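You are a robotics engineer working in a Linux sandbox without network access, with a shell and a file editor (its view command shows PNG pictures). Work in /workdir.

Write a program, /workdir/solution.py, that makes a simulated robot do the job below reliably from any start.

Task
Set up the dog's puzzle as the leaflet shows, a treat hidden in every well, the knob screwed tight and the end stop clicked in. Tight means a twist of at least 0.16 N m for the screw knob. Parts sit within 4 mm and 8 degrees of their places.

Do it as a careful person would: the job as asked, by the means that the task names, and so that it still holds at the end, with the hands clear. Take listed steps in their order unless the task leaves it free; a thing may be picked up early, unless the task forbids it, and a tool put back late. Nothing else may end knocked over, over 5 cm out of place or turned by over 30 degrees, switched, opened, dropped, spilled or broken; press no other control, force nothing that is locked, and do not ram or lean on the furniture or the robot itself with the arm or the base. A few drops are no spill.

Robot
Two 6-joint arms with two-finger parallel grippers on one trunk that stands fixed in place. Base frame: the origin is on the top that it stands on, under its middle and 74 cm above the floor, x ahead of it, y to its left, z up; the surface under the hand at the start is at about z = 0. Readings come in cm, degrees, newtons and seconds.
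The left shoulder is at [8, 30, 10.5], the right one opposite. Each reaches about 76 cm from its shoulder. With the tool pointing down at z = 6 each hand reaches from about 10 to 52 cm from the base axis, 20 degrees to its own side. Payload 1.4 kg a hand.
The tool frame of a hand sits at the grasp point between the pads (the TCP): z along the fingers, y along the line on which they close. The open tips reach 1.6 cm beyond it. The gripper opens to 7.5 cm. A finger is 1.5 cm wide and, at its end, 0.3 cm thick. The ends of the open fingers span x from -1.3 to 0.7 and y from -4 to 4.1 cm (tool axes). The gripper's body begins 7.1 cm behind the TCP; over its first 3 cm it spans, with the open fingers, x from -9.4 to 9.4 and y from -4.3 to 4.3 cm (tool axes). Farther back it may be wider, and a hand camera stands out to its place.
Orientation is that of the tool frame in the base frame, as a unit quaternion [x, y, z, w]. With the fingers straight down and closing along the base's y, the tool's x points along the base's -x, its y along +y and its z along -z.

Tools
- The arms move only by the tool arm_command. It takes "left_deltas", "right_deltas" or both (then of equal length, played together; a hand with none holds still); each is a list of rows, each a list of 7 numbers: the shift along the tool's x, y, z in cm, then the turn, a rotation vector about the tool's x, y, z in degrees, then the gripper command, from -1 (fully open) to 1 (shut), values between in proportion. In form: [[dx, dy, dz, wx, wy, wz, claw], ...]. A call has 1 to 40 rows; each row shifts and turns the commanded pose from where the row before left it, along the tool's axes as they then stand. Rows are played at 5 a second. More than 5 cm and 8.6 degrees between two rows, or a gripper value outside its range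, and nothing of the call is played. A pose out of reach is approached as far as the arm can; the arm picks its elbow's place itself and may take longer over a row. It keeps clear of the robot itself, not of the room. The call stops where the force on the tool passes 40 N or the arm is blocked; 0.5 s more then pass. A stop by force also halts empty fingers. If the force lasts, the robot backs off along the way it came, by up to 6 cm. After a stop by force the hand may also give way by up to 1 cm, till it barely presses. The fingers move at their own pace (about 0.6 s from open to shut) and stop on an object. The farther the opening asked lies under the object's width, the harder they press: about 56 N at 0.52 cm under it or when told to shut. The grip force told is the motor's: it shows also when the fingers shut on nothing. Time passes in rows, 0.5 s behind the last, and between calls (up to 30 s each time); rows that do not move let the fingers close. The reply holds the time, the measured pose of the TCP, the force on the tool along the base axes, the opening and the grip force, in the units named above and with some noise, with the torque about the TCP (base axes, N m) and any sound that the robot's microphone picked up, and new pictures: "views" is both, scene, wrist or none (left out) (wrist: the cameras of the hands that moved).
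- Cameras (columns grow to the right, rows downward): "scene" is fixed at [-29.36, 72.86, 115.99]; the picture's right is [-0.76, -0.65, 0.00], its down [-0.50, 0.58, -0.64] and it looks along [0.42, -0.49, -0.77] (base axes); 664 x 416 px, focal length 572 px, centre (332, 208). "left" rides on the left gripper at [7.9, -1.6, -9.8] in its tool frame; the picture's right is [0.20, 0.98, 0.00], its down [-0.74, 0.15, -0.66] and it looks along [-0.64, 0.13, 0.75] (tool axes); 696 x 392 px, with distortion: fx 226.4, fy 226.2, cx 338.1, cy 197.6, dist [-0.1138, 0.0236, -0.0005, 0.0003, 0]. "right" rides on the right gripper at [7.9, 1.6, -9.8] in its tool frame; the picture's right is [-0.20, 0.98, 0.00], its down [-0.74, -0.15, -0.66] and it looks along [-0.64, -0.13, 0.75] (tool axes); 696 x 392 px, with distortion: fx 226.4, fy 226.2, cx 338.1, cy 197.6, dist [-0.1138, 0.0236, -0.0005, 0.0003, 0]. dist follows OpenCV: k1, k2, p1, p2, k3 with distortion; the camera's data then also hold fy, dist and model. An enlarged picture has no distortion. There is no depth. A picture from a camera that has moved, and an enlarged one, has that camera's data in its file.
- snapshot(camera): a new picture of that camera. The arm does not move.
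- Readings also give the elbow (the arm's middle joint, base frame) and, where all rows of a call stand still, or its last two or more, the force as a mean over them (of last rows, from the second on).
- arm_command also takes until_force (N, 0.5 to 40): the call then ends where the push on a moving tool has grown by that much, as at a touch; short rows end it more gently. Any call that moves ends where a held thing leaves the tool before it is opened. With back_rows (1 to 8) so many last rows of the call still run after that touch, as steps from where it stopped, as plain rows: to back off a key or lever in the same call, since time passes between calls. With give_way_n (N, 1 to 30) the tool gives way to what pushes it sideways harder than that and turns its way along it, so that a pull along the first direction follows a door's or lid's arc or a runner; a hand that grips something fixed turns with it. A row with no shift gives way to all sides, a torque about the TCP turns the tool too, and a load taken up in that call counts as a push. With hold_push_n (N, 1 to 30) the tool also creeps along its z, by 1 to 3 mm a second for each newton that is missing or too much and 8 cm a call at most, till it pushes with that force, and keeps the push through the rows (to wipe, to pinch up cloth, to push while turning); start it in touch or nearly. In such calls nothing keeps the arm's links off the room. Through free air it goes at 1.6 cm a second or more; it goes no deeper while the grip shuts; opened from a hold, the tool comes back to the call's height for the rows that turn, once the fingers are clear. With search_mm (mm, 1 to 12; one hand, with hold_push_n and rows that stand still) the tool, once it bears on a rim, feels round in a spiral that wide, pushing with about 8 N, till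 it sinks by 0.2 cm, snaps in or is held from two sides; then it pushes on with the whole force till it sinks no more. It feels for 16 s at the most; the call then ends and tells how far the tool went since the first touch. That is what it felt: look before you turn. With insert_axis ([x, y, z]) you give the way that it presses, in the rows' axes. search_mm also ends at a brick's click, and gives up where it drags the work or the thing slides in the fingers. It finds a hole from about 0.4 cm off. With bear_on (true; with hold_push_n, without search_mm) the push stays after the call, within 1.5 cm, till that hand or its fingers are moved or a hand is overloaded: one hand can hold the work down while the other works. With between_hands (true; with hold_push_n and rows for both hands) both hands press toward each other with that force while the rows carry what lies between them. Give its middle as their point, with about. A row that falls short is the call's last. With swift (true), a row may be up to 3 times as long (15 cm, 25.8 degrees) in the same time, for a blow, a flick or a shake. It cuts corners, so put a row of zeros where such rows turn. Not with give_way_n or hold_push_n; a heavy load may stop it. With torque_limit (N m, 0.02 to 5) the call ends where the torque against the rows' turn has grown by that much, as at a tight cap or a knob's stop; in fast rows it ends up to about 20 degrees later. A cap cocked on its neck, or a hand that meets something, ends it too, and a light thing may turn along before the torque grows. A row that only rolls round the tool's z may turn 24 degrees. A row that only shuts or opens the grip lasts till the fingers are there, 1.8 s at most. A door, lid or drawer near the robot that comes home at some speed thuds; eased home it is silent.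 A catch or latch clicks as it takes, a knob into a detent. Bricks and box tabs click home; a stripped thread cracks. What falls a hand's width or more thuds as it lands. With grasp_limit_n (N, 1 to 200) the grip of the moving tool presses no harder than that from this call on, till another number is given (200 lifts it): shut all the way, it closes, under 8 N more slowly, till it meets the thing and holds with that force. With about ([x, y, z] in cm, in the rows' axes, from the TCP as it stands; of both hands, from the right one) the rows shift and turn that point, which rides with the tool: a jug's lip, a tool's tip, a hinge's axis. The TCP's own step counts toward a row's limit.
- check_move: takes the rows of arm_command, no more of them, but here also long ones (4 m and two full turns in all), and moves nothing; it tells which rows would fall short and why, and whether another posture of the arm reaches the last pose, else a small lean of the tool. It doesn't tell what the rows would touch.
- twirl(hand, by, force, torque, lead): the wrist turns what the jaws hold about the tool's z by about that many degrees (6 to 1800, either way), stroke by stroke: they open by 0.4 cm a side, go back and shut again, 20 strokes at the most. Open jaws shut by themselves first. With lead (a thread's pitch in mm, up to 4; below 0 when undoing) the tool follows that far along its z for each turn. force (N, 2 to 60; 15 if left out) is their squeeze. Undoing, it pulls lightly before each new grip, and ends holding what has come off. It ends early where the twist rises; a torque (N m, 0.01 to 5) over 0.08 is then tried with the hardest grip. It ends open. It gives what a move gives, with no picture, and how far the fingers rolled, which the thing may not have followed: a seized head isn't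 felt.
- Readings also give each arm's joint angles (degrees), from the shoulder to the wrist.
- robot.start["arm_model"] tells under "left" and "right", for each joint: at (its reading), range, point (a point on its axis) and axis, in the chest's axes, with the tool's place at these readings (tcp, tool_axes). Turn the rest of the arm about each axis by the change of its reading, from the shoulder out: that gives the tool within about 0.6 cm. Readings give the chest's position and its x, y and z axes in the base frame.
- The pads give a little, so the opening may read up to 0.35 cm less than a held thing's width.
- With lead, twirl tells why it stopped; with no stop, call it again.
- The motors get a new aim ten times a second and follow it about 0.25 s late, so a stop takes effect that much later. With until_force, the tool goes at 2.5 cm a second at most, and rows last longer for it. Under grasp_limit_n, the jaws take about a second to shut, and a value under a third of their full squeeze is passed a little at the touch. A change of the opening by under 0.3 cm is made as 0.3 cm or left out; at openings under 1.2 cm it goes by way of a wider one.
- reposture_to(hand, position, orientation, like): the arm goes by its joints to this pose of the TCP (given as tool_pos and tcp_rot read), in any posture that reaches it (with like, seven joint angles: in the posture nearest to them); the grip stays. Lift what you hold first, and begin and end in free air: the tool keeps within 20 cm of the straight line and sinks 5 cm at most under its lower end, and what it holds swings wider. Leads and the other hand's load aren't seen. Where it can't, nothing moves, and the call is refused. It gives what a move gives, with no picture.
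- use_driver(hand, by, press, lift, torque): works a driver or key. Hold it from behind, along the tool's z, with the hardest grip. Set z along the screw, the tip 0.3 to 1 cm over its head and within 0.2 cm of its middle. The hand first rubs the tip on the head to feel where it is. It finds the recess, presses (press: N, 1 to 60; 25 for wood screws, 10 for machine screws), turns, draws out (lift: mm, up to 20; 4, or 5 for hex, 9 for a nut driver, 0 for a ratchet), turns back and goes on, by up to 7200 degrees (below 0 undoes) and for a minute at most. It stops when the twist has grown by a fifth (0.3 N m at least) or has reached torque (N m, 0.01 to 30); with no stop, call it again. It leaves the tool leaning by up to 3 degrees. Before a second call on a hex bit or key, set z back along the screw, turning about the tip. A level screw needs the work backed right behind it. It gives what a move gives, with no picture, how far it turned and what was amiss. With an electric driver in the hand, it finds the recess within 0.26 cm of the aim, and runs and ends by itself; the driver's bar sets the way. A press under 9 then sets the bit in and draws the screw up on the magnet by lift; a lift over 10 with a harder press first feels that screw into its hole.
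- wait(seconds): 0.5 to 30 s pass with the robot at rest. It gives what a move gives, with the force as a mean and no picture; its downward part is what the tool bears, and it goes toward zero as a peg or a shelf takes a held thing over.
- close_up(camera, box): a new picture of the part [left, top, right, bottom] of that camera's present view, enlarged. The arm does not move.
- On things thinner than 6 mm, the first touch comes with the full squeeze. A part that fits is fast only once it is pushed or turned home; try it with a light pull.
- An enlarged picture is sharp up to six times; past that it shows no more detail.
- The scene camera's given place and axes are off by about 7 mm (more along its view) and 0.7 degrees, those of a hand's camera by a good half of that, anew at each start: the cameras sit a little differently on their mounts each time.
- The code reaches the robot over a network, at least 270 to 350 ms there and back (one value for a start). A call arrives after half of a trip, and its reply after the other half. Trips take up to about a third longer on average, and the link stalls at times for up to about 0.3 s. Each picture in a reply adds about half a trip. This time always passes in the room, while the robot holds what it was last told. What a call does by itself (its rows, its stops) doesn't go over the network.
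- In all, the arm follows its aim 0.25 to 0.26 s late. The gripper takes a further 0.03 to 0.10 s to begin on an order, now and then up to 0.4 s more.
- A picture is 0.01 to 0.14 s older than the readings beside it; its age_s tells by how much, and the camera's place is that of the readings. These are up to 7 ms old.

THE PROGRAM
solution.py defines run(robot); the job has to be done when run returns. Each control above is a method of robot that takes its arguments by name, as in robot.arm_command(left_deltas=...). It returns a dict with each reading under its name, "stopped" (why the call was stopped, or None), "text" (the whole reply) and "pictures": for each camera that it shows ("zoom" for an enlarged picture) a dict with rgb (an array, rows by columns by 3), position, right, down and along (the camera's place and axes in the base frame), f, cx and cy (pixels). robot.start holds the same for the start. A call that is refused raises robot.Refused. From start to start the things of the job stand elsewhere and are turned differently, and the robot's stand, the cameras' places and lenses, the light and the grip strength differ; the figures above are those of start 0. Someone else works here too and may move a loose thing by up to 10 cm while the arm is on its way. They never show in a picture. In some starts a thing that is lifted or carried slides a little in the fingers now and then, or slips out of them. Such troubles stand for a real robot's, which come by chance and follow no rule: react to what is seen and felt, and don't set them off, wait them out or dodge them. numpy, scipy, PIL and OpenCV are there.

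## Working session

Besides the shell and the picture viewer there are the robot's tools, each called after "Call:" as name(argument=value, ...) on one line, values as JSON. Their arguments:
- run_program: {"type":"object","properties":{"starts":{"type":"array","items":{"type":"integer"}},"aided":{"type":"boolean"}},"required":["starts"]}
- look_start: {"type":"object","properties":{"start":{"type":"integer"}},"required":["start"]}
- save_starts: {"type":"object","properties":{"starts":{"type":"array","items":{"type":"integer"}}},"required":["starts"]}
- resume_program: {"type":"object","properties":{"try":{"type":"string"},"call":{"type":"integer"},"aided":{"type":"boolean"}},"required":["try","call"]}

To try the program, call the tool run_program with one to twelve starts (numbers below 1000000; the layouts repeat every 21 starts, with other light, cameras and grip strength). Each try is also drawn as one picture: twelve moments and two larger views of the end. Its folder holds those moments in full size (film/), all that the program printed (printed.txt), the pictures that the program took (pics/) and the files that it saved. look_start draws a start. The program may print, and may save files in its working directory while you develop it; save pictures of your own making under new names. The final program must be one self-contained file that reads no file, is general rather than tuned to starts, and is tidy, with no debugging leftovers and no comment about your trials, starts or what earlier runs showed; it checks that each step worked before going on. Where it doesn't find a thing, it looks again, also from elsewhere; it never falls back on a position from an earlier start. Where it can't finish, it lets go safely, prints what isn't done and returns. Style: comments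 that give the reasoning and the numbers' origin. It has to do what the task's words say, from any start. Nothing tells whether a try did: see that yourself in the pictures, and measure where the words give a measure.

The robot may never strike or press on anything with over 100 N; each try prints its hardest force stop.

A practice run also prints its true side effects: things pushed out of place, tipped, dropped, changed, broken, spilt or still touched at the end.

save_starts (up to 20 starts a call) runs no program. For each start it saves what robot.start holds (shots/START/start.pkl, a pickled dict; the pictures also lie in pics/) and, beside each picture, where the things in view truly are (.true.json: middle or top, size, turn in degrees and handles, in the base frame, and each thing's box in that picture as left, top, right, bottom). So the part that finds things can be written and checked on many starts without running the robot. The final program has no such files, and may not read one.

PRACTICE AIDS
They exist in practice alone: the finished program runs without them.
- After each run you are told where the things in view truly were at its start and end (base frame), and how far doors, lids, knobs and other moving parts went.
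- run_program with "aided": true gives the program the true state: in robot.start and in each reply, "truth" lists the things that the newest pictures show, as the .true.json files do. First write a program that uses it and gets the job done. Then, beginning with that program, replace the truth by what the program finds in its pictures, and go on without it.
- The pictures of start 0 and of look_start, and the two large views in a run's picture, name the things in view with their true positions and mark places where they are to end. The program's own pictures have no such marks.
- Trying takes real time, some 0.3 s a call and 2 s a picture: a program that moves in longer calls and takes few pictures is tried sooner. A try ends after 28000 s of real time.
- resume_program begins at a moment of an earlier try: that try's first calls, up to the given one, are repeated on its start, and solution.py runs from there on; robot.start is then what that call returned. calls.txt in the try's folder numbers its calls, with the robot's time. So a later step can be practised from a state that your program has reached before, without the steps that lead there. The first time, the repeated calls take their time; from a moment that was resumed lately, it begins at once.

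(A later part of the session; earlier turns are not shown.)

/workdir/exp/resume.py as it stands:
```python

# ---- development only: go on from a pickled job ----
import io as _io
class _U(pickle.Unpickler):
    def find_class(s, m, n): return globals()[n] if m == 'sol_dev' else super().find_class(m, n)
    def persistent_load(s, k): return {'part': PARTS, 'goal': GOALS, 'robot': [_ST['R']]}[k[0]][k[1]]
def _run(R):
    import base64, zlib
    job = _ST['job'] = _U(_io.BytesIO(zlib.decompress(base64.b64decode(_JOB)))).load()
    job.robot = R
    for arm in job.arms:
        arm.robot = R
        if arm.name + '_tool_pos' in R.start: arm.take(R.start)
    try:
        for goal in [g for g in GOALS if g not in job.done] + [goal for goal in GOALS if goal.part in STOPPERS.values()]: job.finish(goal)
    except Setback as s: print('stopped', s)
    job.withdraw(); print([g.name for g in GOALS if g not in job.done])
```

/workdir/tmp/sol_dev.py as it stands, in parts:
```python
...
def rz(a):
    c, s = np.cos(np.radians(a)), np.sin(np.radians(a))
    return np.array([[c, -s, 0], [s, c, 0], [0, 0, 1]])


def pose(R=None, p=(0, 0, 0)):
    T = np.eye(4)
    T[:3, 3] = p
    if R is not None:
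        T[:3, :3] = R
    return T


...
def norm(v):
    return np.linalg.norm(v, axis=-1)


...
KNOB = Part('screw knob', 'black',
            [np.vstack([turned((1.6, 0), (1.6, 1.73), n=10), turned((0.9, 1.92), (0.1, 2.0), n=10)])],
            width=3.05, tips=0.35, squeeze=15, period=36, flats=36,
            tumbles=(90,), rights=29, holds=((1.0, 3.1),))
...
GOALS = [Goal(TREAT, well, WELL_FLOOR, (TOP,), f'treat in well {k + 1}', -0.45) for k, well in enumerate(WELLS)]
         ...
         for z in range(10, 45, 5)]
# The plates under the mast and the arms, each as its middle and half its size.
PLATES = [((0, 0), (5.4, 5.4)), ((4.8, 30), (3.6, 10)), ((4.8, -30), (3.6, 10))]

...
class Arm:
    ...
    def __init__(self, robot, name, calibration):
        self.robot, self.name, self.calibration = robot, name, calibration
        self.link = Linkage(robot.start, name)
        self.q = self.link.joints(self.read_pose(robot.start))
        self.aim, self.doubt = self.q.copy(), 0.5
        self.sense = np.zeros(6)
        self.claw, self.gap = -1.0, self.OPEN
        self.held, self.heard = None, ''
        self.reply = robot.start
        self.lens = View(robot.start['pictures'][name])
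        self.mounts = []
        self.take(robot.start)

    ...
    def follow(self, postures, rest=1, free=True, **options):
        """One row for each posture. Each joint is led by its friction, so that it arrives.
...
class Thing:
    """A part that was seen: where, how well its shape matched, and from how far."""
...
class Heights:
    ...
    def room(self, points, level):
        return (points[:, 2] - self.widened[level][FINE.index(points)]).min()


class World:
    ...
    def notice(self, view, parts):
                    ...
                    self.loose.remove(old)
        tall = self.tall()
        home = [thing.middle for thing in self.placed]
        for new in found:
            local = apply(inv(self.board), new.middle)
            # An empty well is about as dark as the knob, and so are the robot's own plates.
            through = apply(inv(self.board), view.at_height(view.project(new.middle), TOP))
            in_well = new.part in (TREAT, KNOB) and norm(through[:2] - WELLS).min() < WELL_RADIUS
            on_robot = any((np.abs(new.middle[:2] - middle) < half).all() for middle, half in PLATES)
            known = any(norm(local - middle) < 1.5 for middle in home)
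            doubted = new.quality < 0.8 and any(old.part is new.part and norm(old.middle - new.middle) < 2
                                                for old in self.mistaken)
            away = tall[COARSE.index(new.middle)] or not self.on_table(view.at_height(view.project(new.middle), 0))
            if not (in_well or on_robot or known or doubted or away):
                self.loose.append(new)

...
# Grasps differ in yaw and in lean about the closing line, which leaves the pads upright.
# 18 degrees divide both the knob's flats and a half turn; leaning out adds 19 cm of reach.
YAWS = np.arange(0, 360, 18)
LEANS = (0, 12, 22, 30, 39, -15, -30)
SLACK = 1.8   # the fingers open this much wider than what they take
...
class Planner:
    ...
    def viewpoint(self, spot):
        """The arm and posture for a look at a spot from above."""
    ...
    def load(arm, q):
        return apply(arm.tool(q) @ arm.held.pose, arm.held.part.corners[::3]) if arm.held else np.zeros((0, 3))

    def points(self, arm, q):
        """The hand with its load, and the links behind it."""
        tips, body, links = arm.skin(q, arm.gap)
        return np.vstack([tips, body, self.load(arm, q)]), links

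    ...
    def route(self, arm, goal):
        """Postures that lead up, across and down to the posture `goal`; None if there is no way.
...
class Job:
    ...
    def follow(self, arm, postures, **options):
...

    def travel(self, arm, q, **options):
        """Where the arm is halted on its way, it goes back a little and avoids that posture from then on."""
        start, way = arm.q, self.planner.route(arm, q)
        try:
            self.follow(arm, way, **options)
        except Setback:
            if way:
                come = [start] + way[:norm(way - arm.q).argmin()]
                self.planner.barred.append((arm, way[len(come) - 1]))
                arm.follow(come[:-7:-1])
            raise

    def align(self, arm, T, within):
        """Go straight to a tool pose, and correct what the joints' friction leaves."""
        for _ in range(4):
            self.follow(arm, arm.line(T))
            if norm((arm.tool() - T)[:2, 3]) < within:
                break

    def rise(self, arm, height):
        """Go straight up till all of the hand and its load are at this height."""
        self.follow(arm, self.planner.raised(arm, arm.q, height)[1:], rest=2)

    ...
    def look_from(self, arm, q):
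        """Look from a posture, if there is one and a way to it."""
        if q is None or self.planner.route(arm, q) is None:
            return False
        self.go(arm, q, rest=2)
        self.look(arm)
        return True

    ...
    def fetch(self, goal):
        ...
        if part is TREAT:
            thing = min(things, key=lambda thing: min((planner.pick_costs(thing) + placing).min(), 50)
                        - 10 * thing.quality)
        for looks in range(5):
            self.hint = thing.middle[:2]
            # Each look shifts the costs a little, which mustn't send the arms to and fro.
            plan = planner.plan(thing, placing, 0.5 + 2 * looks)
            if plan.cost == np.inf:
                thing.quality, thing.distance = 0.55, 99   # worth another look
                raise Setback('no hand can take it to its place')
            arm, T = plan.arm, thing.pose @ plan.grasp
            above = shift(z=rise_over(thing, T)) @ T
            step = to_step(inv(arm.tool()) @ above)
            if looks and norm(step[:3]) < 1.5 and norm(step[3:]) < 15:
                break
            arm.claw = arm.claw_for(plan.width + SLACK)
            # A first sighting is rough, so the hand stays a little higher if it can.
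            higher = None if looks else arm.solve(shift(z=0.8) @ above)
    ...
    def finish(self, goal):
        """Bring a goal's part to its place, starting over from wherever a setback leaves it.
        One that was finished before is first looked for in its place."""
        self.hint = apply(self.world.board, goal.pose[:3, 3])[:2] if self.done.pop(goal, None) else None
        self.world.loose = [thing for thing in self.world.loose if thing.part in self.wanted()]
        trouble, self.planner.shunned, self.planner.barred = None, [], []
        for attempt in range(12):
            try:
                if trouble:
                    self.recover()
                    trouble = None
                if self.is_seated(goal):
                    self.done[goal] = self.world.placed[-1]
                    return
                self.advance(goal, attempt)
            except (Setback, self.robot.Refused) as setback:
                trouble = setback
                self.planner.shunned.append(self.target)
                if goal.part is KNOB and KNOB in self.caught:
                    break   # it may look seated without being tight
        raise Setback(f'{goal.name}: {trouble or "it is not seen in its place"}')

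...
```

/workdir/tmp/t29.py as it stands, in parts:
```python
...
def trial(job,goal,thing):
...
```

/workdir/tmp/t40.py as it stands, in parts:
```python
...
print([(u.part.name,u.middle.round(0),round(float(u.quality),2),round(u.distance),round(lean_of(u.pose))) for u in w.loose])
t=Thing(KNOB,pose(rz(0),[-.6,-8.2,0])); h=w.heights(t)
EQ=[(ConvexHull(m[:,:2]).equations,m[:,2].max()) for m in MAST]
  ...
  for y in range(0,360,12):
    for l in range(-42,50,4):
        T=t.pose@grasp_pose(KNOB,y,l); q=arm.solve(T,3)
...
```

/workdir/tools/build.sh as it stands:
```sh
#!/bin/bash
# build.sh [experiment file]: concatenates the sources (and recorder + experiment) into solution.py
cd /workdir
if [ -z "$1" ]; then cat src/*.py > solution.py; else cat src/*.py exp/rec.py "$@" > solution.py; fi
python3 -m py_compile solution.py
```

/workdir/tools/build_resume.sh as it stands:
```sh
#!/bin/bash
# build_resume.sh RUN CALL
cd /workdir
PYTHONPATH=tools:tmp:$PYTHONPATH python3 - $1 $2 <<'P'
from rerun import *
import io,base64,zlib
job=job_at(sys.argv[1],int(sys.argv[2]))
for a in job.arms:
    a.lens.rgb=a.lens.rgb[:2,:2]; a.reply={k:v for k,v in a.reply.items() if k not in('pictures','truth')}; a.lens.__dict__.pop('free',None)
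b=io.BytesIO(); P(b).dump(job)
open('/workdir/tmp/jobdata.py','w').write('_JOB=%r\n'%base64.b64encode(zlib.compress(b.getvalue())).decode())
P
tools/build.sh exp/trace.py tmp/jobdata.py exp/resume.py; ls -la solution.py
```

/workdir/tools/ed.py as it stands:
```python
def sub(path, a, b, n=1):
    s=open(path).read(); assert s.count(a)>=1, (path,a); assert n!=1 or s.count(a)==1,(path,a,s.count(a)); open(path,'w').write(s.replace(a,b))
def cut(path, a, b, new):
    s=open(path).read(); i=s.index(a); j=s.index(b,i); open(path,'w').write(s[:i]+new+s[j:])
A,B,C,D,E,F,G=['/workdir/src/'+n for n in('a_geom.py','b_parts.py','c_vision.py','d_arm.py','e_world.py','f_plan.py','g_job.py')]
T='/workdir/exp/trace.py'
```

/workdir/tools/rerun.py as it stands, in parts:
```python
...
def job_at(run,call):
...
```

```bash
cd /workdir; ls shots | tr '\n' ' '; PYTHONPATH=tools:tmp python3 - <<'P'
import json,glob,collections
import numpy as np
rows=collections.defaultdict(list)
for f in glob.glob('shots/*/pics/*scene*.true.json')+glob.glob('shots/*/*scene*.true.json'):
    s=f.split('/')[1]; d=json.load(open(f))
    d=d if isinstance(d,list) else d.get('things',d)
    for t in d:
        c=t.get('centre') or t.get('top')
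        if c: rows[''.join(ch for ch in t['name'] if not ch.isdigit())].append((*c[:2],int(s)))
for k,v in rows.items():
    v=np.array(v); print(k,len(v),'x',v[:,0].min(),v[:,0].max(),'y',v[:,1].min(),v[:,1].max(), 'lowest x at', v[v[:,0].argsort()[:3]].tolist())
P
```

```text
0 1 10 11 12 13 14 15 16 17 18 19 2 3 4 5 6 7 8 9 dog puzzle board 20 x 22.4 30.3 y -20.3 25.0 lowest x at [[22.4, -20.3, 4.0], [22.7, -16.0, 17.0], [23.0, -1.6, 13.0]]
bone shaped treat 158 x 7.7 36.2 y -63.4 0.0 lowest x at [[7.7, -49.5, 18.0], [9.4, -54.1, 18.0], [11.0, -58.7, 18.0]]
red stopper 20 x -0.8 58.0 y -67.0 15.8 lowest x at [[-0.8, -45.2, 4.0], [4.3, -10.3, 0.0], [11.6, -9.7, 2.0]]
green stopper 19 x 2.9 54.9 y -69.8 13.7 lowest x at [[2.9, 13.7, 1.0], [9.6, -11.5, 10.0], [11.1, 3.9, 9.0]]
yellow stopper 20 x 6.3 54.7 y -71.4 -9.8 lowest x at [[6.3, -44.4, 8.0], [6.7, -49.6, 12.0], [8.3, -50.5, 3.0]]
blue slide 20 x 26.2 59.5 y 0.5 62.7 lowest x at [[26.2, 62.7, 2.0], [28.2, 51.1, 1.0], [30.7, 52.0, 16.0]]
orange slide 20 x 37.3 60.4 y 2.9 69.1 lowest x at [[37.3, 58.7, 2.0], [37.6, 44.8, 1.0], [40.3, 51.0, 9.0]]
spacer ring 20 x 39.1 48.7 y -24.2 24.7 lowest x at [[39.1, -24.2, 17.0], [39.5, -20.1, 18.0], [39.8, 24.7, 1.0]]
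puzzle disc 20 x 9.3 30.6 y 12.0 64.9 lowest x at [[9.3, 58.3, 16.0], [11.4, 57.1, 2.0], [13.3, 55.5, 1.0]]
locking peg 3 x 44.2 54.6 y 24.5 32.7 lowest x at [[44.2, 24.6, 19.0], [53.3, 32.7, 14.0], [54.6, 24.5, 13.0]]
```

```bash
cd /workdir; PYTHONPATH=tools:$PYTHONPATH python3 - <<'P'
from ed import *
sub(F,"""# 18 degrees divide both the knob's flats and a half turn; leaning out adds 19 cm of reach.
YAWS = np.arange(0, 360, 18)
LEANS = (0, 12, 22, 30, 39, -15, -30)""","""# 18 degrees divide both the knob's flats and a half turn. Leaning out adds 19 cm of reach,
# and it keeps the gripper's body off the mast where a part lies at its foot.
YAWS = np.arange(0, 360, 18)
LEANS = (0, 12, 22, 30, 39, 46, -15, -30)""")
sub(B,"""# The plates under the mast and the arms, each as its middle and half its size.
PLATES = [((0, 0), (5.4, 5.4)), ((4.8, 30), (3.6, 10)), ((4.8, -30), (3.6, 10))]""",
"""# The plates under the mast and the arms, and the strip behind the mast, where no hand can work;
# each as its middle and half its size.
FOOTPRINT = [((0, 0), (5.4, 5.4)), ((4.8, 30), (3.6, 10)), ((4.8, -30), (3.6, 10)), ((-15, 0), (10, 30))]""")
sub(E,"for middle, half in PLATES)","for middle, half in FOOTPRINT)")
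sub(G,"""                thing.quality, thing.distance = 0.55, 99   # worth another look
                raise""","""                # Its next sighting is to replace this one. If it was seen closely, nothing else is worth a try.
                examined, thing.quality, thing.distance = thing.distance == 0, 0.55, 99
                if examined:
                    self.look_from(*planner.viewpoint(self.hint))
                raise""")
sub(G,"for attempt in range(12):","for attempt in range(16):")
P
tools/build.sh; cat tools/dev.py | head -30
cat > tmp/t41.py <<'P'
from t29 import *
job=job_at('026_start35',465); w=job.world
w.loose=[t for t in w.loose if t.part is not KNOB]
for xy in ([-.6,-8.2],[-.4,-8.6],[.9,-8.9],[-1,-7.8],[0.5,-8]):
  for yaw in (0,9,17,27):
    t=Thing(KNOB,pose(rz(yaw),[*xy,0])); w.loose.append(t); p=trial(job,GOALS[16],t)
    if t in w.loose: w.loose.remove(t)
P
PYTHONPATH=tools:tmp:$PYTHONPATH python3 tmp/t41.py
```

```text
import sys,glob,types
sys.path[:0]=['/workdir/tools','/workdir/exp']
from logio import *
_src=''.join(open(f).read() for f in sorted(glob.glob('/workdir/src/*.py')))
open('/workdir/tmp/sol_dev.py','w').write(_src)
sys.path.insert(0,'/workdir/tmp')
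import sol_dev as S
from sol_dev import *
np.set_printoptions(suppress=True,linewidth=170,precision=3)
def draw(view,edges,T,k=1,col=(255,0,255),im=None):
    if im is None: im=cv2.resize(view.rgb.astype(np.uint8),None,fx=k,fy=k,interpolation=cv2.INTER_CUBIC)
    for u in view.pixels(apply(T,edges.point)):
        cv2.circle(im,(int((u[0]+.5)*k),int((u[1]+.5)*k)),1 if k>2 else 0,col,-1)
    return im
def sheet(ims,cols,out='/workdir/tmp/a.png'):
    h=max(i.shape[0] for i in ims);w=max(i.shape[1] for i in ims)
    M=np.zeros((h*((len(ims)+cols-1)//cols),w*cols,3),np.uint8)
    for n,i in enumerate(ims): M[n//cols*h:n//cols*h+i.shape[0],n%cols*w:n%cols*w+i.shape[1]]=i
    cv2.imwrite(out,M[...,::-1])
def zooms(run):
    """(note, View with true pose) for each noted close-up"""
    L=load(run); out=[]
    for i,(n,k,r) in enumerate(L):
        if n=='note' and i+1<len(L) and L[i+1][0]=='close_up':
            v=View(unpack(L[i+1][2]['pictures']['zoom']),k.get('white'))
            if 'pose' in k: v.pose=k['pose']
            v.box=L[i+1][1]['box']; out.append((k,v))
    return out
def label(im,t):
    im=np.ascontiguousarray(im.astype(np.uint8)); cv2.putText(im,t,(4,14),0,.5,(255,0,0),1); return im
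[-0.6 -8.2  0. ] ('right', 'cost 20.3 lean 46', (array([ 7. , -7.5]), 0)) 0.5s
  q [131. -29. 149.  24.  38.  45.] route in 101 0.8s
  q [ 80. -41. 159.  13. -20. -24.] route out 64 0.2s
[-0.6 -8.2  0. ] ('right', 'cost 19.0 lean 46', (array([ 7. , -7.5]), 0)) 0.4s
  q [127. -34. 152.  19.  32.  32.] route in 103 0.9s
  q [ 80. -41. 159.  13. -20. -24.] route out 73 0.2s
[-0.6 -8.2  0. ] ('right', 'cost 21.5 lean 46', (array([ 7. , -7.5]), 0)) 0.5s
  q [124. -38. 154.  16.  24.  22.] route in 112 1.1s
  q [ 80. -41. 159.  13. -20. -24.] route out 75 0.2s
[-0.6 -8.2  0. ] ('right', 'cost 24.9 lean 46', (array([ 7. , -7.5]), 0)) 0.5s
  q [133. -22. 144.  31.  43.  58.] route in 142 0.9s
  q [ 80. -41. 159.  13. -20. -24.] route out 78 0.1s
[-0.4 -8.6  0. ] ('right', 'cost 18.7 lean 46', (array([ 7. , -7.5]), 0)) 0.5s
  q [131. -30. 149.  25.  39.  45.] route in 103 0.8s
  q [ 80. -41. 159.  13. -20. -24.] route out 27 0.1s
[-0.4 -8.6  0. ] ('right', 'cost 17.7 lean 46', (array([ 7. , -7.5]), 0)) 0.5s
  q [128. -36. 153.  20.  32.  32.] route in 103 0.8s
  q [ 80. -41. 159.  13. -20. -24.] route out 75 0.2s
[-0.4 -8.6  0. ] ('right', 'cost 18.6 lean 46', (array([ 7. , -7.5]), 0)) 0.5s
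  q [124. -40. 155.  17.  24.  22.] route in 91 0.7s
  q [ 80. -41. 159.  13. -20. -24.] route out 76 0.2s
[-0.4 -8.6  0. ] ('right', 'cost 20.9 lean 46', (array([ 7. , -7.5]), 0)) 0.5s
  q [133. -24. 145.  32.  43.  58.] route in 141 0.9s
  q [ 80. -41. 159.  13. -20. -24.] route out 82 0.2s
[ 0.9 -8.9  0. ] ('left', 'cost 9.4 lean -15', (array([24., 54.]), 0)) 0.5s
  q [-85.  45.  62.  84.  10. -48.] route in 40 0.5s
  q [ 60.  30.  92.  73.   6. -29.] route out 39 0.1s
[ 0.9 -8.9  0. ] ('right', 'cost 17.6 lean 46', (array([ 7. , -7.5]), 0)) 0.5s
  q [124. -39. 154.  21.  30.  29.] route in 89 0.8s
  q [ 80. -41. 159.  13. -20. -24.] route out 21 0.1s
[ 0.9 -8.9  0. ] ('right', 'cost 17.4 lean 46', (array([ 7. , -7.5]), 0)) 0.5s
  q [120. -43. 156.  18.  22.  19.] route in 87 0.7s
  q [ 80. -41. 159.  13. -20. -24.] route out 19 0.1s
[ 0.9 -8.9  0. ] ('right', 'cost 20.1 lean 46', (array([ 7. , -7.5]), 0)) 0.5s
  q [113. -47. 158.  16.  10.   6.] route in 48 0.6s
  q [ 80. -41. 159.  13. -20. -24.] route out 14 0.0s
[-1.  -7.8  0. ] ('right', 'cost 24.5 lean 46', (array([ 7. , -7.5]), 0)) 0.5s
  q [131. -27. 148.  23.  38.  45.] route in 100 0.8s
  q [ 80. -41. 159.  13. -20. -24.] route out 63 0.2s
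[-1.  -7.8  0. ] ('right', 'cost 22.5 lean 46', (array([ 7. , -7.5]), 0)) 0.4s
  q [128. -32. 151.  18.  32.  32.] route in 99 1.0s
  q [ 80. -41. 159.  13. -20. -24.] route out 56 0.1s
[-1.  -7.8  0. ] None 0.5s
[-1.  -7.8  0. ] ('right', 'cost 24.9 lean 46', (array([ 7. , -7.5]), 0)) 0.5s
  q [133. -21. 143.  30.  43.  58.] route in 140 1.0s
  q [ 80. -41. 159.  13. -20. -24.] route out 77 0.1s
[ 0.5 -8.   0. ] ('right', 'cost 20.6 lean 46', (array([ 7. , -7.5]), 0)) 0.5s
  q [127. -31. 150.  23.  37.  41.] route in 133 1.0s
  q [ 80. -41. 159.  13. -20. -24.] route out 73 0.2s
[ 0.5 -8.   0. ] ('right', 'cost 21.3 lean 46', (array([ 7. , -7.5]), 0)) 0.5s
  q [124. -36. 153.  18.  29.  29.] route in 100 1.0s
  q [ 80. -41. 159.  13. -20. -24.] route out 75 0.2s
[ 0.5 -8.   0. ] None 0.5s
[ 0.5 -8.   0. ] ('right', 'cost 22.2 lean 46', (array([  7.5, -12.5]), 0)) 0.5s
  q [130. -25. 146.  29.  42.  54.] route in 102 0.8s
  q [108. -59. 162.  30.  25.  23.] route out 14 0.0s
```

```bash
cd /workdir; sed -e 's/range(-42,50,4)/range(38,66,4)/' -e 's/\[-.6,-8.2,0\]/[-1,-7.8,0]/' tmp/t40.py > tmp/t42.py; PYTHONPATH=tools:tmp:$PYTHONPATH python3 tmp/t42.py | cut -c1-200
```

```text
[('screw knob', array([35., 35.,  1.]), 0.58, 40, 0), ('screw knob', array([32., 19.,  5.]), 0.78, 37, 90), ('locking peg', array([53., 32.,  2.]), 0.92, 29, 0), ('screw knob', array([ 54., -21.,   1.
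right yaw 72 lean 50 mast 1.7 room 1.7 low 1.2 cost 8.4 [134. -25. 156.  12.  43.  46.]
right yaw 72 lean 46 mast 1.3 room 1.5 low 2.2 cost 8.2 [131. -24. 153.  15.  38.  45.]
right yaw 60 lean 50 mast 1.2 room 2.3 low 1.2 cost 9.2 [137. -15. 148.  23.  49.  65.]
right yaw 84 lean 50 mast 2.1 room 1.0 low 1.2 cost 4.6 [129. -33. 161.   4.  33.  29.]
right yaw 84 lean 46 mast 2.1 room 0.8 low 2.2 cost 5.9 [126. -31. 158.   8.  29.  28.]
right yaw 72 lean 42 mast 0.5 room 0.6 low 3.1 cost inf [128. -22. 151.  17.  34.  44.]
right yaw 60 lean 46 mast 0.5 room 2.0 low 2.2 cost inf [134. -15. 147.  25.  44.  63.]
right yaw 48 lean 50 mast 0.4 room 2.6 low 1.2 cost inf [137.  -5. 140.  37.  51.  85.]
right yaw 96 lean 50 mast 1.6 room 0.3 low 1.1 cost inf [122. -39. 165.   0.  20.  13.]
right yaw 96 lean 46 mast 1.6 room 0.1 low 2.2 cost inf [120. -36. 161.   4.  17.  13.]
right yaw 84 lean 42 mast 1.5 room 0.1 low 3.1 cost inf [124. -28. 155.  11.  26.  28.]
right yaw 36 lean 50 mast -0.2 room 2.0 low 1.1 cost inf [137.   3. 132.  50.  50. 102.]
right yaw 48 lean 46 mast -0.2 room 1.7 low 2.2 cost inf [135.  -7. 140.  36.  47.  81.]
right yaw 60 lean 42 mast -0.2 room 1.2 low 3.1 cost inf [130. -15. 145.  26.  40.  60.]
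```

```bash
cd /workdir; tools/build_resume.sh 026_start35 465
```

```text
-rw-r--r-- 1 agent agent 880963 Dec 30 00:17 solution.py
```

Call:
resume_program(try="runs/026_start35", call=465, aided=true)

```text
start 35: the program ran to its end; ended at 1221 s after 79 calls; force stops 0; side effects: none; picture: runs/027_start35/film.png
truly, at the start (base frame, cm): dog puzzle board middle [23.8, 10.1, 3.9], turned -92.0 degrees; bone shaped treat middle [22.0, -23.2, 1.1], turned 11.0 degrees; bone shaped treat middle [22.6, -28.0, 1.1], turned 3.0 degrees; bone shaped treat middle [23.2, -32.9, 1.1], turned 0.0 degrees; bone shaped treat middle [27.4, -22.5, 1.1], turned 8.0 degrees; bone shaped treat middle [28.0, -27.3, 1.1], turned 10.0 degrees; bone shaped treat middle [28.6, -32.2, 1.1], turned 9.0 degrees; red stopper middle [43.5, -24.5, 2.0], turned 85.0 degrees; green stopper middle [23.9, -46.9, 2.0], turned 171.0 degrees; yellow stopper middle [42.3, -37.4, 2.0], turned 137.0 degrees; blue slide middle [42.2, 23.1, 1.6], turned 31.0 degrees; orange slide middle [42.9, 47.1, 1.6], turned 21.0 degrees; spacer ring middle [39.9, -6.6, 2.3], turned -113.0 degrees; puzzle disc middle [23.5, 45.0, 1.4], turned -129.0 degrees; locking peg middle [53.3, 32.7, 2.3], turned 107.0 degrees; screw knob middle [0.9, -8.9, 1.0], turned -96.0 degrees
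truly, at the end (base frame, cm): dog puzzle board middle [23.8, 10.1, 3.9], turned -92.0 degrees; red stopper middle [28.8, 6.8, 4.7], turned 142.0 degrees; green stopper middle [28.7, 0.6, 4.7], turned -83.0 degrees; yellow stopper middle [28.3, -5.7, 4.7], turned -153.0 degrees; blue slide middle [19.0, 6.3, 4.9], turned -92.0 degrees; orange slide middle [18.8, 0.9, 4.9], turned -92.0 degrees; puzzle disc middle [24.2, 19.9, 5.2], turned -92.0 degrees; locking peg middle [53.3, 32.7, 2.3], turned 107.0 degrees; screw knob middle [0.9, -8.9, 1.0], turned -96.0 degrees; end stop middle [18.5, -3.9, 4.2], turned -79.0 degrees; biscuit tray middle [25.0, -25.2, 0.5], turned -83.0 degrees
stopped screw knob: row 1 (row 1: the arm would meet the robot's body; short by 1.5 cm and 1.0 degrees)
elf.travel(arm, q)
    ~~~~~~~~~~~^^^^^^^^
  File "solution.py", line 1891, in travel
    self.follow(arm, way, **options)
    ~~~~~~~~~~~^^^^^^^^^^^^^^^^^^^^^
  File "solution.py", line 1866, in follow
    raise Setback('there is no way for the arm')
<run_path>.Setback: there is no way for the arm
```

```bash
cd /workdir; cut -c1-220 runs/027_start35/dbg.txt | head -90
```

```text
[0 1054] GOAL screw knob
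[0 1054]   plan screw knob [32.5 19.6  4.8] tilt 90 None None
[0 1054] SETBACK no hand can take it to its place
[0 1054]   recover right 4.9 None
[3 1058]     grip (4.9,) gap 4.9 force 0.1
[3 1058]   plan screw knob [ 53.8 -21.5   0. ] tilt 0 ('right', 'cost 16.9 lean 46') (array([ 7. , -7.5]), 0)
[7 1079]     see_board None
[8 1079]     measure #1 screw knob 2/82 step [-0.04  0.34  1.42  0.    0.   -1.81] z 1.42 vs truth (array([ 52.89, -12.23,   1.42]), -13.8, 0)
[8 1079]     measure #2 screw knob 10/98 step [  0.     0.32   1.45   0.     0.01 -10.12] z 1.45 vs truth (array([ 52.87, -12.25,   1.45]), -10.1, 0)
[8 1079]     measure #3 screw knob 10/99 step [  0.02   0.32   1.46   0.     0.01 -22.12] z 1.46 vs truth (array([ 52.81, -12.26,   1.46]), -10.1, 0)
[8 1079]     measure #4 screw knob 2/82 step [-0.04  0.34  1.42  0.    0.   -1.81] z 1.42 vs truth (array([ 52.89, -12.23,   1.42]), -13.8, 0)
[8 1079]     measure #5 screw knob 10/98 step [  0.     0.32   1.45   0.     0.01 -10.12] z 1.45 vs truth (array([ 52.87, -12.25,   1.45]), -10.1, 0)
[8 1079]     measure #6 screw knob 10/99 step [  0.02   0.32   1.46   0.     0.01 -22.12] z 1.46 vs truth (array([ 52.81, -12.26,   1.46]), -10.1, 0)
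[8 1079]     measure #7 screw knob 0/0 step [-0.  0.  0.  0.  0.  0.] z 1.52 vs truth (array([ 52.06, -13.02,   0.52]), -12.0, 0)
[8 1079]     measure #8 screw knob 0/0 step [-0.  0.  0.  0.  0.  0.] z 1.52 vs truth (array([ 52.06, -13.02,   0.52]), -12.0, 0)
[8 1079]     measure #9 screw knob 7/107 step [-0.26  0.59 -0.6  -4.44  3.93  0.01] z 1.96 vs truth (array([ 51.62, -12.41,   1.06]), -7.7, 0)
[8 1079]     measure #10 screw knob 18/123 step [ 0.55  0.22 -1.16 -9.84 14.95 -0.03] z 1.74 vs truth (array([ 51.42, -11.71,   0.91]), -9.1, 0)
[8 1079]     measure #11 screw knob 4/91 step [ 0.26  0.8  -0.09 -2.95 15.87  0.  ] z 2.36 vs truth (array([ 52.12, -12.66,   1.46]), -7.8, 0)
[8 1079]     measure #12 screw knob 14/116 step [ 0.43  0.66 -0.02 -2.23 18.24 -0.19] z 2.30 vs truth (array([ 52.2 , -12.64,   1.46]), -4.2, 0)
[8 1079]     measure #13 screw knob 0/0 step [ 0.  0. -0.  0.  0.  0.] z 1.52 vs truth (array([ 52.06, -13.02,   0.52]), 0.0, 0)
[8 1079]     measure #14 screw knob 0/0 step [ 0.  0. -0.  0.  0.  0.] z 1.52 vs truth (array([ 52.06, -13.02,   0.52]), 0.0, 0)
[8 1079]     measure #15 screw knob 0/0 step [ 0.  0. -0.  0.  0.  0.] z 1.52 vs truth (array([ 52.06, -13.02,   0.52]), 0.0, 0)
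[8 1079]     measure #16 screw knob 0/0 step [ 0.  0. -0.  0.  0.  0.] z 1.52 vs truth (array([ 52.06, -13.02,   0.52]), -12.0, 0)
[8 1079]     measure #17 screw knob 0/0 step [ 0.  0. -0.  0.  0.  0.] z 1.52 vs truth (array([ 52.06, -13.02,   0.52]), -12.0, 0)
[8 1079]     measure #18 screw knob 0/0 step [ 0. -0. -0.  0.  0.  0.] z 1.52 vs truth (array([ 52.06, -13.02,   0.52]), -12.0, 0)
[8 1079]     measure #19 screw knob 0/0 step [0. 0. 0. 0. 0. 0.] z 1.52 vs truth (array([ 52.06, -13.02,   0.52]), 12.0, 0)
[8 1079]     measure #20 screw knob 0/0 step [0. 0. 0. 0. 0. 0.] z 1.52 vs truth (array([ 52.06, -13.02,   0.52]), 12.0, 0)
[8 1079]     measure #21 screw knob 0/0 step [0. 0. 0. 0. 0. 0.] z 1.52 vs truth (array([ 52.06, -13.02,   0.52]), 12.0, 0)
[8 1079]     measure #22 screw knob 12/111 step [ -0.66   0.7    0.44  -0.13 -28.38  -0.12] z 2.22 vs truth (array([ 51.22, -12.19,   1.22]), 7.6, 0)
[8 1079]     measure #23 screw knob 1/87 step [-0.29  1.1  -0.07 -2.21 -9.79  0.  ] z 2.54 vs truth (array([ 51.79, -12.38,   1.54]), -10.0, 0)
[8 1079]     measure #24 screw knob 0/0 step [0. 0. 0. 0. 0. 0.] z 1.52 vs truth (array([ 52.06, -13.02,   0.52]), 0.0, 0)
[8 1079] SETBACK it isn't what it seemed
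[8 1079]   recover right 4.9 None
[11 1091]     grip (4.9,) gap 4.9 force 0.0
[11 1091]   plan screw knob [ -8.3 -17.3   1.5] tilt 90 ('right', 'cost 7.9 lean -8') (array([ 31. , -46.5]), 29)
[13 1111]     SAID {'right hand out of reach, approached as far as the arm can': "row 37 (row 37: the arm would meet the robot's body; short by 0.3 cm and 6.0 degrees)"} 
[13 1111]     FOLLOW {'rest': 2} tool [ 29.57 -25.54  14.08] [ 0.  0. -1.] row 37 (row 37: the arm would meet the robot's body; short by 0.3 cm and 6.0 degrees)
[13 1111] SETBACK row 37 (row 37: the arm would meet the robot's body; short by 0.3 cm and 6.0 degrees)
[14 1113]   recover right 4.9 None
[17 1117]     grip (4.9,) gap 4.9 force 0.0
[17 1117]   plan screw knob [ -8.3 -17.3   1.5] tilt 90 ('right', 'cost 10.9 lean -8') (array([ 31. , -46.5]), 29)
[18 1128]     SAID {'right hand out of reach, approached as far as the arm can': "row 35 (row 35: the arm would meet the robot's body; short by 0.9 cm and 6.0 degrees)"} 
[18 1128]     FOLLOW {'rest': 2} tool [ 27.96 -29.59  14.43] [-0. -2. -1.] row 35 (row 35: the arm would meet the robot's body; short by 0.9 cm and 6.0 degrees)
[18 1128] SETBACK row 35 (row 35: the arm would meet the robot's body; short by 0.9 cm and 6.0 degrees)
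[19 1130]   recover right 4.9 None
[22 1134]     grip (4.9,) gap 4.9 force 0.0
[22 1134]   plan screw knob [ -8.3 -17.3   1.5] tilt 90 ('right', 'cost 13.9 lean -8') (array([ 31. , -46.5]), 29)
[24 1140]     see_board None
[24 1140] SETBACK it isn't where it was
[24 1140]   recover right 4.9 None
[27 1144]     grip (4.9,) gap 4.9 force 0.0
[27 1144]   plan screw knob [-0.5 -8.1  0. ] tilt 0 ('right', 'cost 20.3 lean 46') (array([ 7. , -7.5]), 0)
[28 1146]     SAID {'right hand out of reach, approached as far as the arm can': "row 2 (row 2: the arm would meet the robot's body; short by 1.2 cm and 0.0 degrees)"} 
[28 1146]     FOLLOW {'rest': 2} tool [ 28.27 -29.05   9.61] [-0. -1. -2.] row 2 (row 2: the arm would meet the robot's body; short by 1.2 cm and 0.0 degrees)
[28 1146] SETBACK row 2 (row 2: the arm would meet the robot's body; short by 1.2 cm and 0.0 degrees)
[29 1148]   recover right 4.9 None
[32 1151]     grip (4.9,) gap 4.9 force 0.1
[32 1151]   plan screw knob [-0.5 -8.1  0. ] tilt 0 ('right', 'cost 23.3 lean 46') (array([ 7. , -7.5]), 0)
[33 1153]     SAID {'right hand out of reach, approached as far as the arm can': "row 2 (row 2: the arm would meet the robot's body; short by 1.3 cm and 0.0 degrees)"} 
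[33 1153]     FOLLOW {'rest': 2} tool [ 28.28 -29.12   9.71] [-0. -0. -2.] row 2 (row 2: the arm would meet the robot's body; short by 1.3 cm and 0.0 degrees)
[33 1153] SETBACK row 2 (row 2: the arm would meet the robot's body; short by 1.3 cm and 0.0 degrees)
[34 1155]   recover right 4.9 None
[37 1158]     grip (4.9,) gap 4.9 force 0.1
[37 1158]   plan screw knob [-0.5 -8.1  0. ] tilt 0 ('right', 'cost 23.2 lean 46') (array([  7.5, -12.5]), 0)
[38 1161]     SAID {'right hand out of reach, approached as far as the arm can': "row 2 (row 2: the arm would meet the robot's body; short by 2.0 cm and 0.0 degrees)"} 
[38 1161]     FOLLOW {'rest': 2} tool [ 28.17 -29.23  10.29] [ 1. -1. -2.] row 2 (row 2: the arm would meet the robot's body; short by 2.0 cm and 0.0 degrees)
[38 1161] SETBACK row 2 (row 2: the arm would meet the robot's body; short by 2.0 cm and 0.0 degrees)
[39 1162]   recover right 4.9 None
[42 1166]     grip (4.9,) gap 4.9 force 0.0
[42 1166]   plan screw knob [-0.5 -8.1  0. ] tilt 0 ('right', 'cost 26.2 lean 46') (array([  7.5, -12.5]), 0)
[43 1168]     SAID {'right hand out of reach, approached as far as the arm can': "row 2 (row 2: the arm would meet the robot's body; short by 1.7 cm and 0.0 degrees)"} 
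[43 1168]     FOLLOW {'rest': 2} tool [ 28.2  -29.34  10.44] [ 0.  0. -2.] row 2 (row 2: the arm would meet the robot's body; short by 1.7 cm and 0.0 degrees)
[43 1168] SETBACK row 2 (row 2: the arm would meet the robot's body; short by 1.7 cm and 0.0 degrees)
[44 1170]   recover right 4.9 None
[47 1173]     grip (4.9,) gap 4.9 force 0.2
[47 1173]   plan screw knob [-0.5 -8.1  0. ] tilt 0 ('right', 'cost 29.2 lean 46') (array([  7.5, -12.5]), 0)
[48 1176]     SAID {'right hand out of reach, approached as far as the arm can': "row 2 (row 2: the arm would meet the robot's body; short by 1.7 cm and 0.0 degrees)"} 
[48 1176]     FOLLOW {'rest': 2} tool [ 28.26 -29.42  10.26] [ 0.  0. -2.] row 2 (row 2: the arm would meet the robot's body; short by 1.7 cm and 0.0 degrees)
[48 1176] SETBACK row 2 (row 2: the arm would meet the robot's body; short by 1.7 cm and 0.0 degrees)
[49 1177]   recover right 4.9 None
[52 1181]     grip (4.9,) gap 4.9 force 0.1
[52 1181]   plan screw knob [-0.5 -8.1  0. ] tilt 0 ('right', 'cost 32.2 lean 46') (array([  7.5, -12.5]), 0)
[53 1183]     SAID {'right hand out of reach, approached as far as the arm can': "row 1 (row 1: the arm would meet the robot's body; short by 0.6 cm and 0.0 degrees)"} 
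[53 1183]     FOLLOW {'rest': 2} tool [ 28.3  -29.59  10.48] [ 2.  0. -3.] row 1 (row 1: the arm would meet the robot's body; short by 0.6 cm and 0.0 degrees)
[53 1183] SETBACK row 1 (row 1: the arm would meet the robot's body; short by 0.6 cm and 0.0 degrees)
[54 1184]   recover right 4.9 None
[57 1188]     grip (4.9,) gap 4.9 force 0.1
[57 1188]   plan screw knob [-0.5 -8.1  0. ] tilt 0 ('right', 'cost 35.2 lean 46') (array([  7.5, -12.5]), 0)
[58 1190]     SAID {'right hand out of reach, approached as far as the arm can': "row 1 (row 1: the arm would meet the robot's body; short by 1.1 cm and 1.0 degrees)"} 
[58 1190]     FOLLOW {'rest': 2} tool [ 28.34 -29.8   10.26] [-1.  0.  0.] row 1 (row 1: the arm would meet the robot's body; short by 1.1 cm and 1.0 degrees)
```

View /workdir/runs/027_start35/film.png

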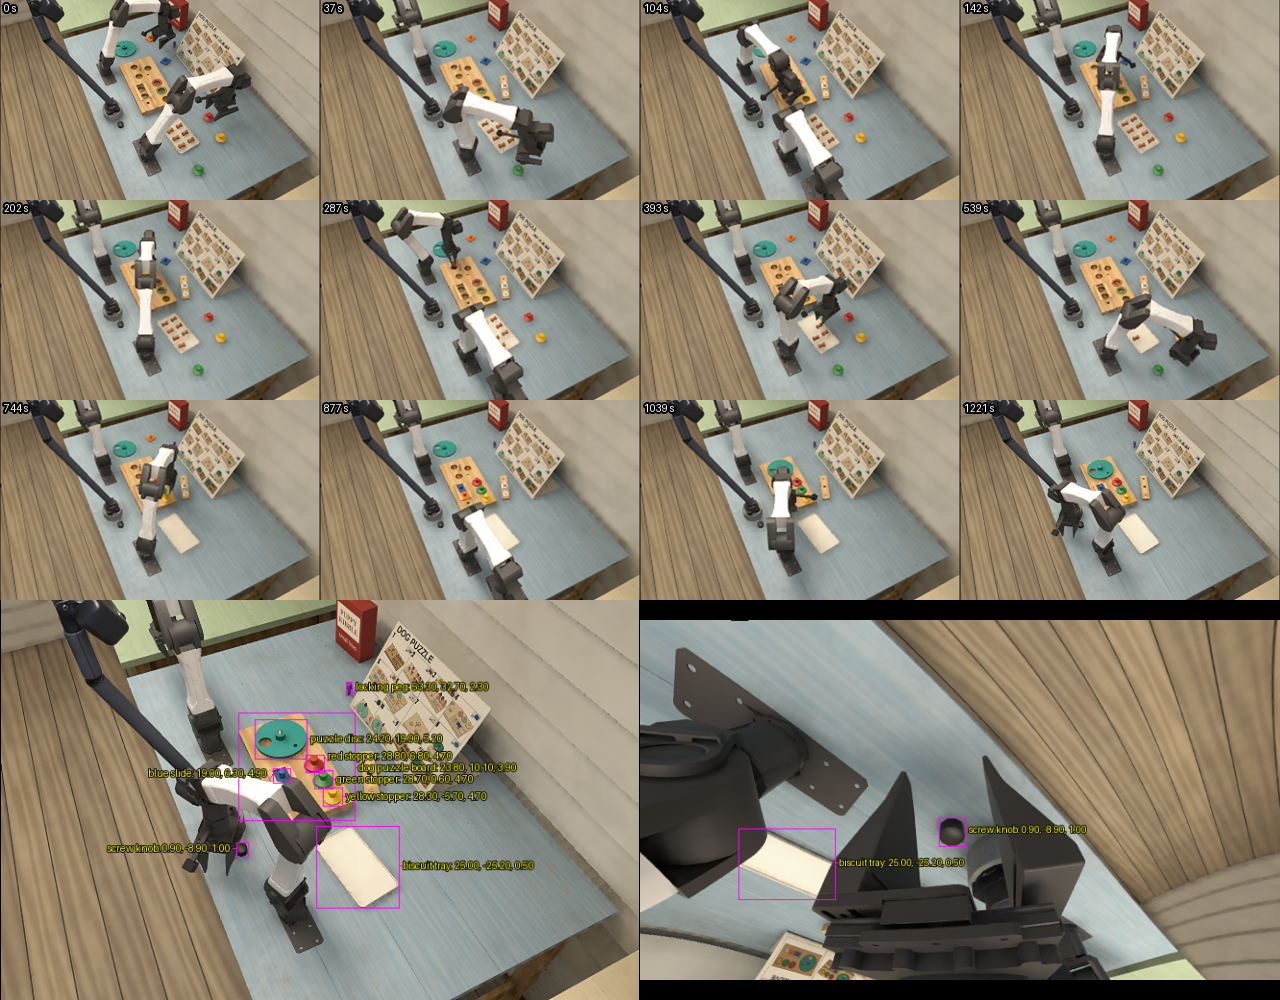

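```bash
cd /workdir; PYTHONPATH=tools:$PYTHONPATH python3 - <<'P'
from ed import *
cut(G,"    def travel(self","    def align(self",'''    def travel(self, arm, q, **options):
        """A posture at which the arm is halted is avoided from then on. After a halt, and where there
        is no way, the arm goes back a little: out of a tight place, the way in is known to be open."""
        if not arm.trail or np.abs(arm.q - arm.trail[-1]).max() > 10:
            arm.trail = []
        arm.trail.append(arm.q)
        way = self.planner.route(arm, q)
        try:
            self.follow(arm, way, **options)
            arm.trail += way
        except Setback:
            if way:
                passed = norm(way - arm.q).argmin()
                self.planner.barred.append((arm, way[passed]))
                arm.trail += way[:passed]
            heights, back = self.world.heights(), []
            while arm.trail and len(back) < 9 and heights.room(self.planner.points(arm, arm.trail[-1])[0], 0) > 0.5:
                back.append(arm.trail.pop())
            arm.follow(back)
            raise

''')
sub(D,"""        self.held, self.heard = None, ''
""","""        self.held, self.heard = None, ''
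        self.trail = []   # the postures by which it has travelled to where it is
""")
sub('/workdir/exp/resume.py',"        arm.robot = R\n","        arm.robot = R; arm.__dict__.setdefault('trail', [])\n")
P
tools/build_resume.sh 026_start35 465
```

```text
-rw-r--r-- 1 agent agent 881548 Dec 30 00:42 solution.py
```

Call:
resume_program(try="runs/026_start35", call=465, aided=true)

```text
start 35: the program ran to its end; ended at 1646 s after 201 calls; force stops 0; side effects: none; picture: runs/028_start35/film.png
truly, at the start (base frame, cm): dog puzzle board middle [23.8, 10.1, 3.9], turned -92.0 degrees; bone shaped treat middle [22.0, -23.2, 1.1], turned 11.0 degrees; bone shaped treat middle [22.6, -28.0, 1.1], turned 3.0 degrees; bone shaped treat middle [23.2, -32.9, 1.1], turned 0.0 degrees; bone shaped treat middle [27.4, -22.5, 1.1], turned 8.0 degrees; bone shaped treat middle [28.0, -27.3, 1.1], turned 10.0 degrees; bone shaped treat middle [28.6, -32.2, 1.1], turned 9.0 degrees; red stopper middle [43.5, -24.5, 2.0], turned 85.0 degrees; green stopper middle [23.9, -46.9, 2.0], turned 171.0 degrees; yellow stopper middle [42.3, -37.4, 2.0], turned 137.0 degrees; blue slide middle [42.2, 23.1, 1.6], turned 31.0 degrees; orange slide middle [42.9, 47.1, 1.6], turned 21.0 degrees; spacer ring middle [39.9, -6.6, 2.3], turned -113.0 degrees; puzzle disc middle [23.5, 45.0, 1.4], turned -129.0 degrees; locking peg middle [53.3, 32.7, 2.3], turned 107.0 degrees; screw knob middle [0.9, -8.9, 1.0], turned -96.0 degrees
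truly, at the end (base frame, cm): dog puzzle board middle [23.8, 10.1, 3.9], turned -92.0 degrees; red stopper middle [28.8, 6.8, 4.7], turned 142.0 degrees; green stopper middle [28.7, 0.7, 4.7], turned -84.0 degrees; yellow stopper middle [28.3, -5.7, 4.7], turned -153.0 degrees; blue slide middle [19.0, 6.3, 4.9], turned -92.0 degrees; orange slide middle [18.8, 0.9, 4.9], turned -92.0 degrees; puzzle disc middle [24.1, 20.0, 5.2], turned -90.0 degrees; locking peg middle [26.8, 15.1, 4.5], turned 54.0 degrees; screw knob middle [24.2, 19.9, 7.7], turned 178.0 degrees; end stop middle [18.5, -3.9, 4.2], turned -79.0 degrees; biscuit tray middle [25.0, -25.2, 0.5], turned -83.0 degrees
[]
```

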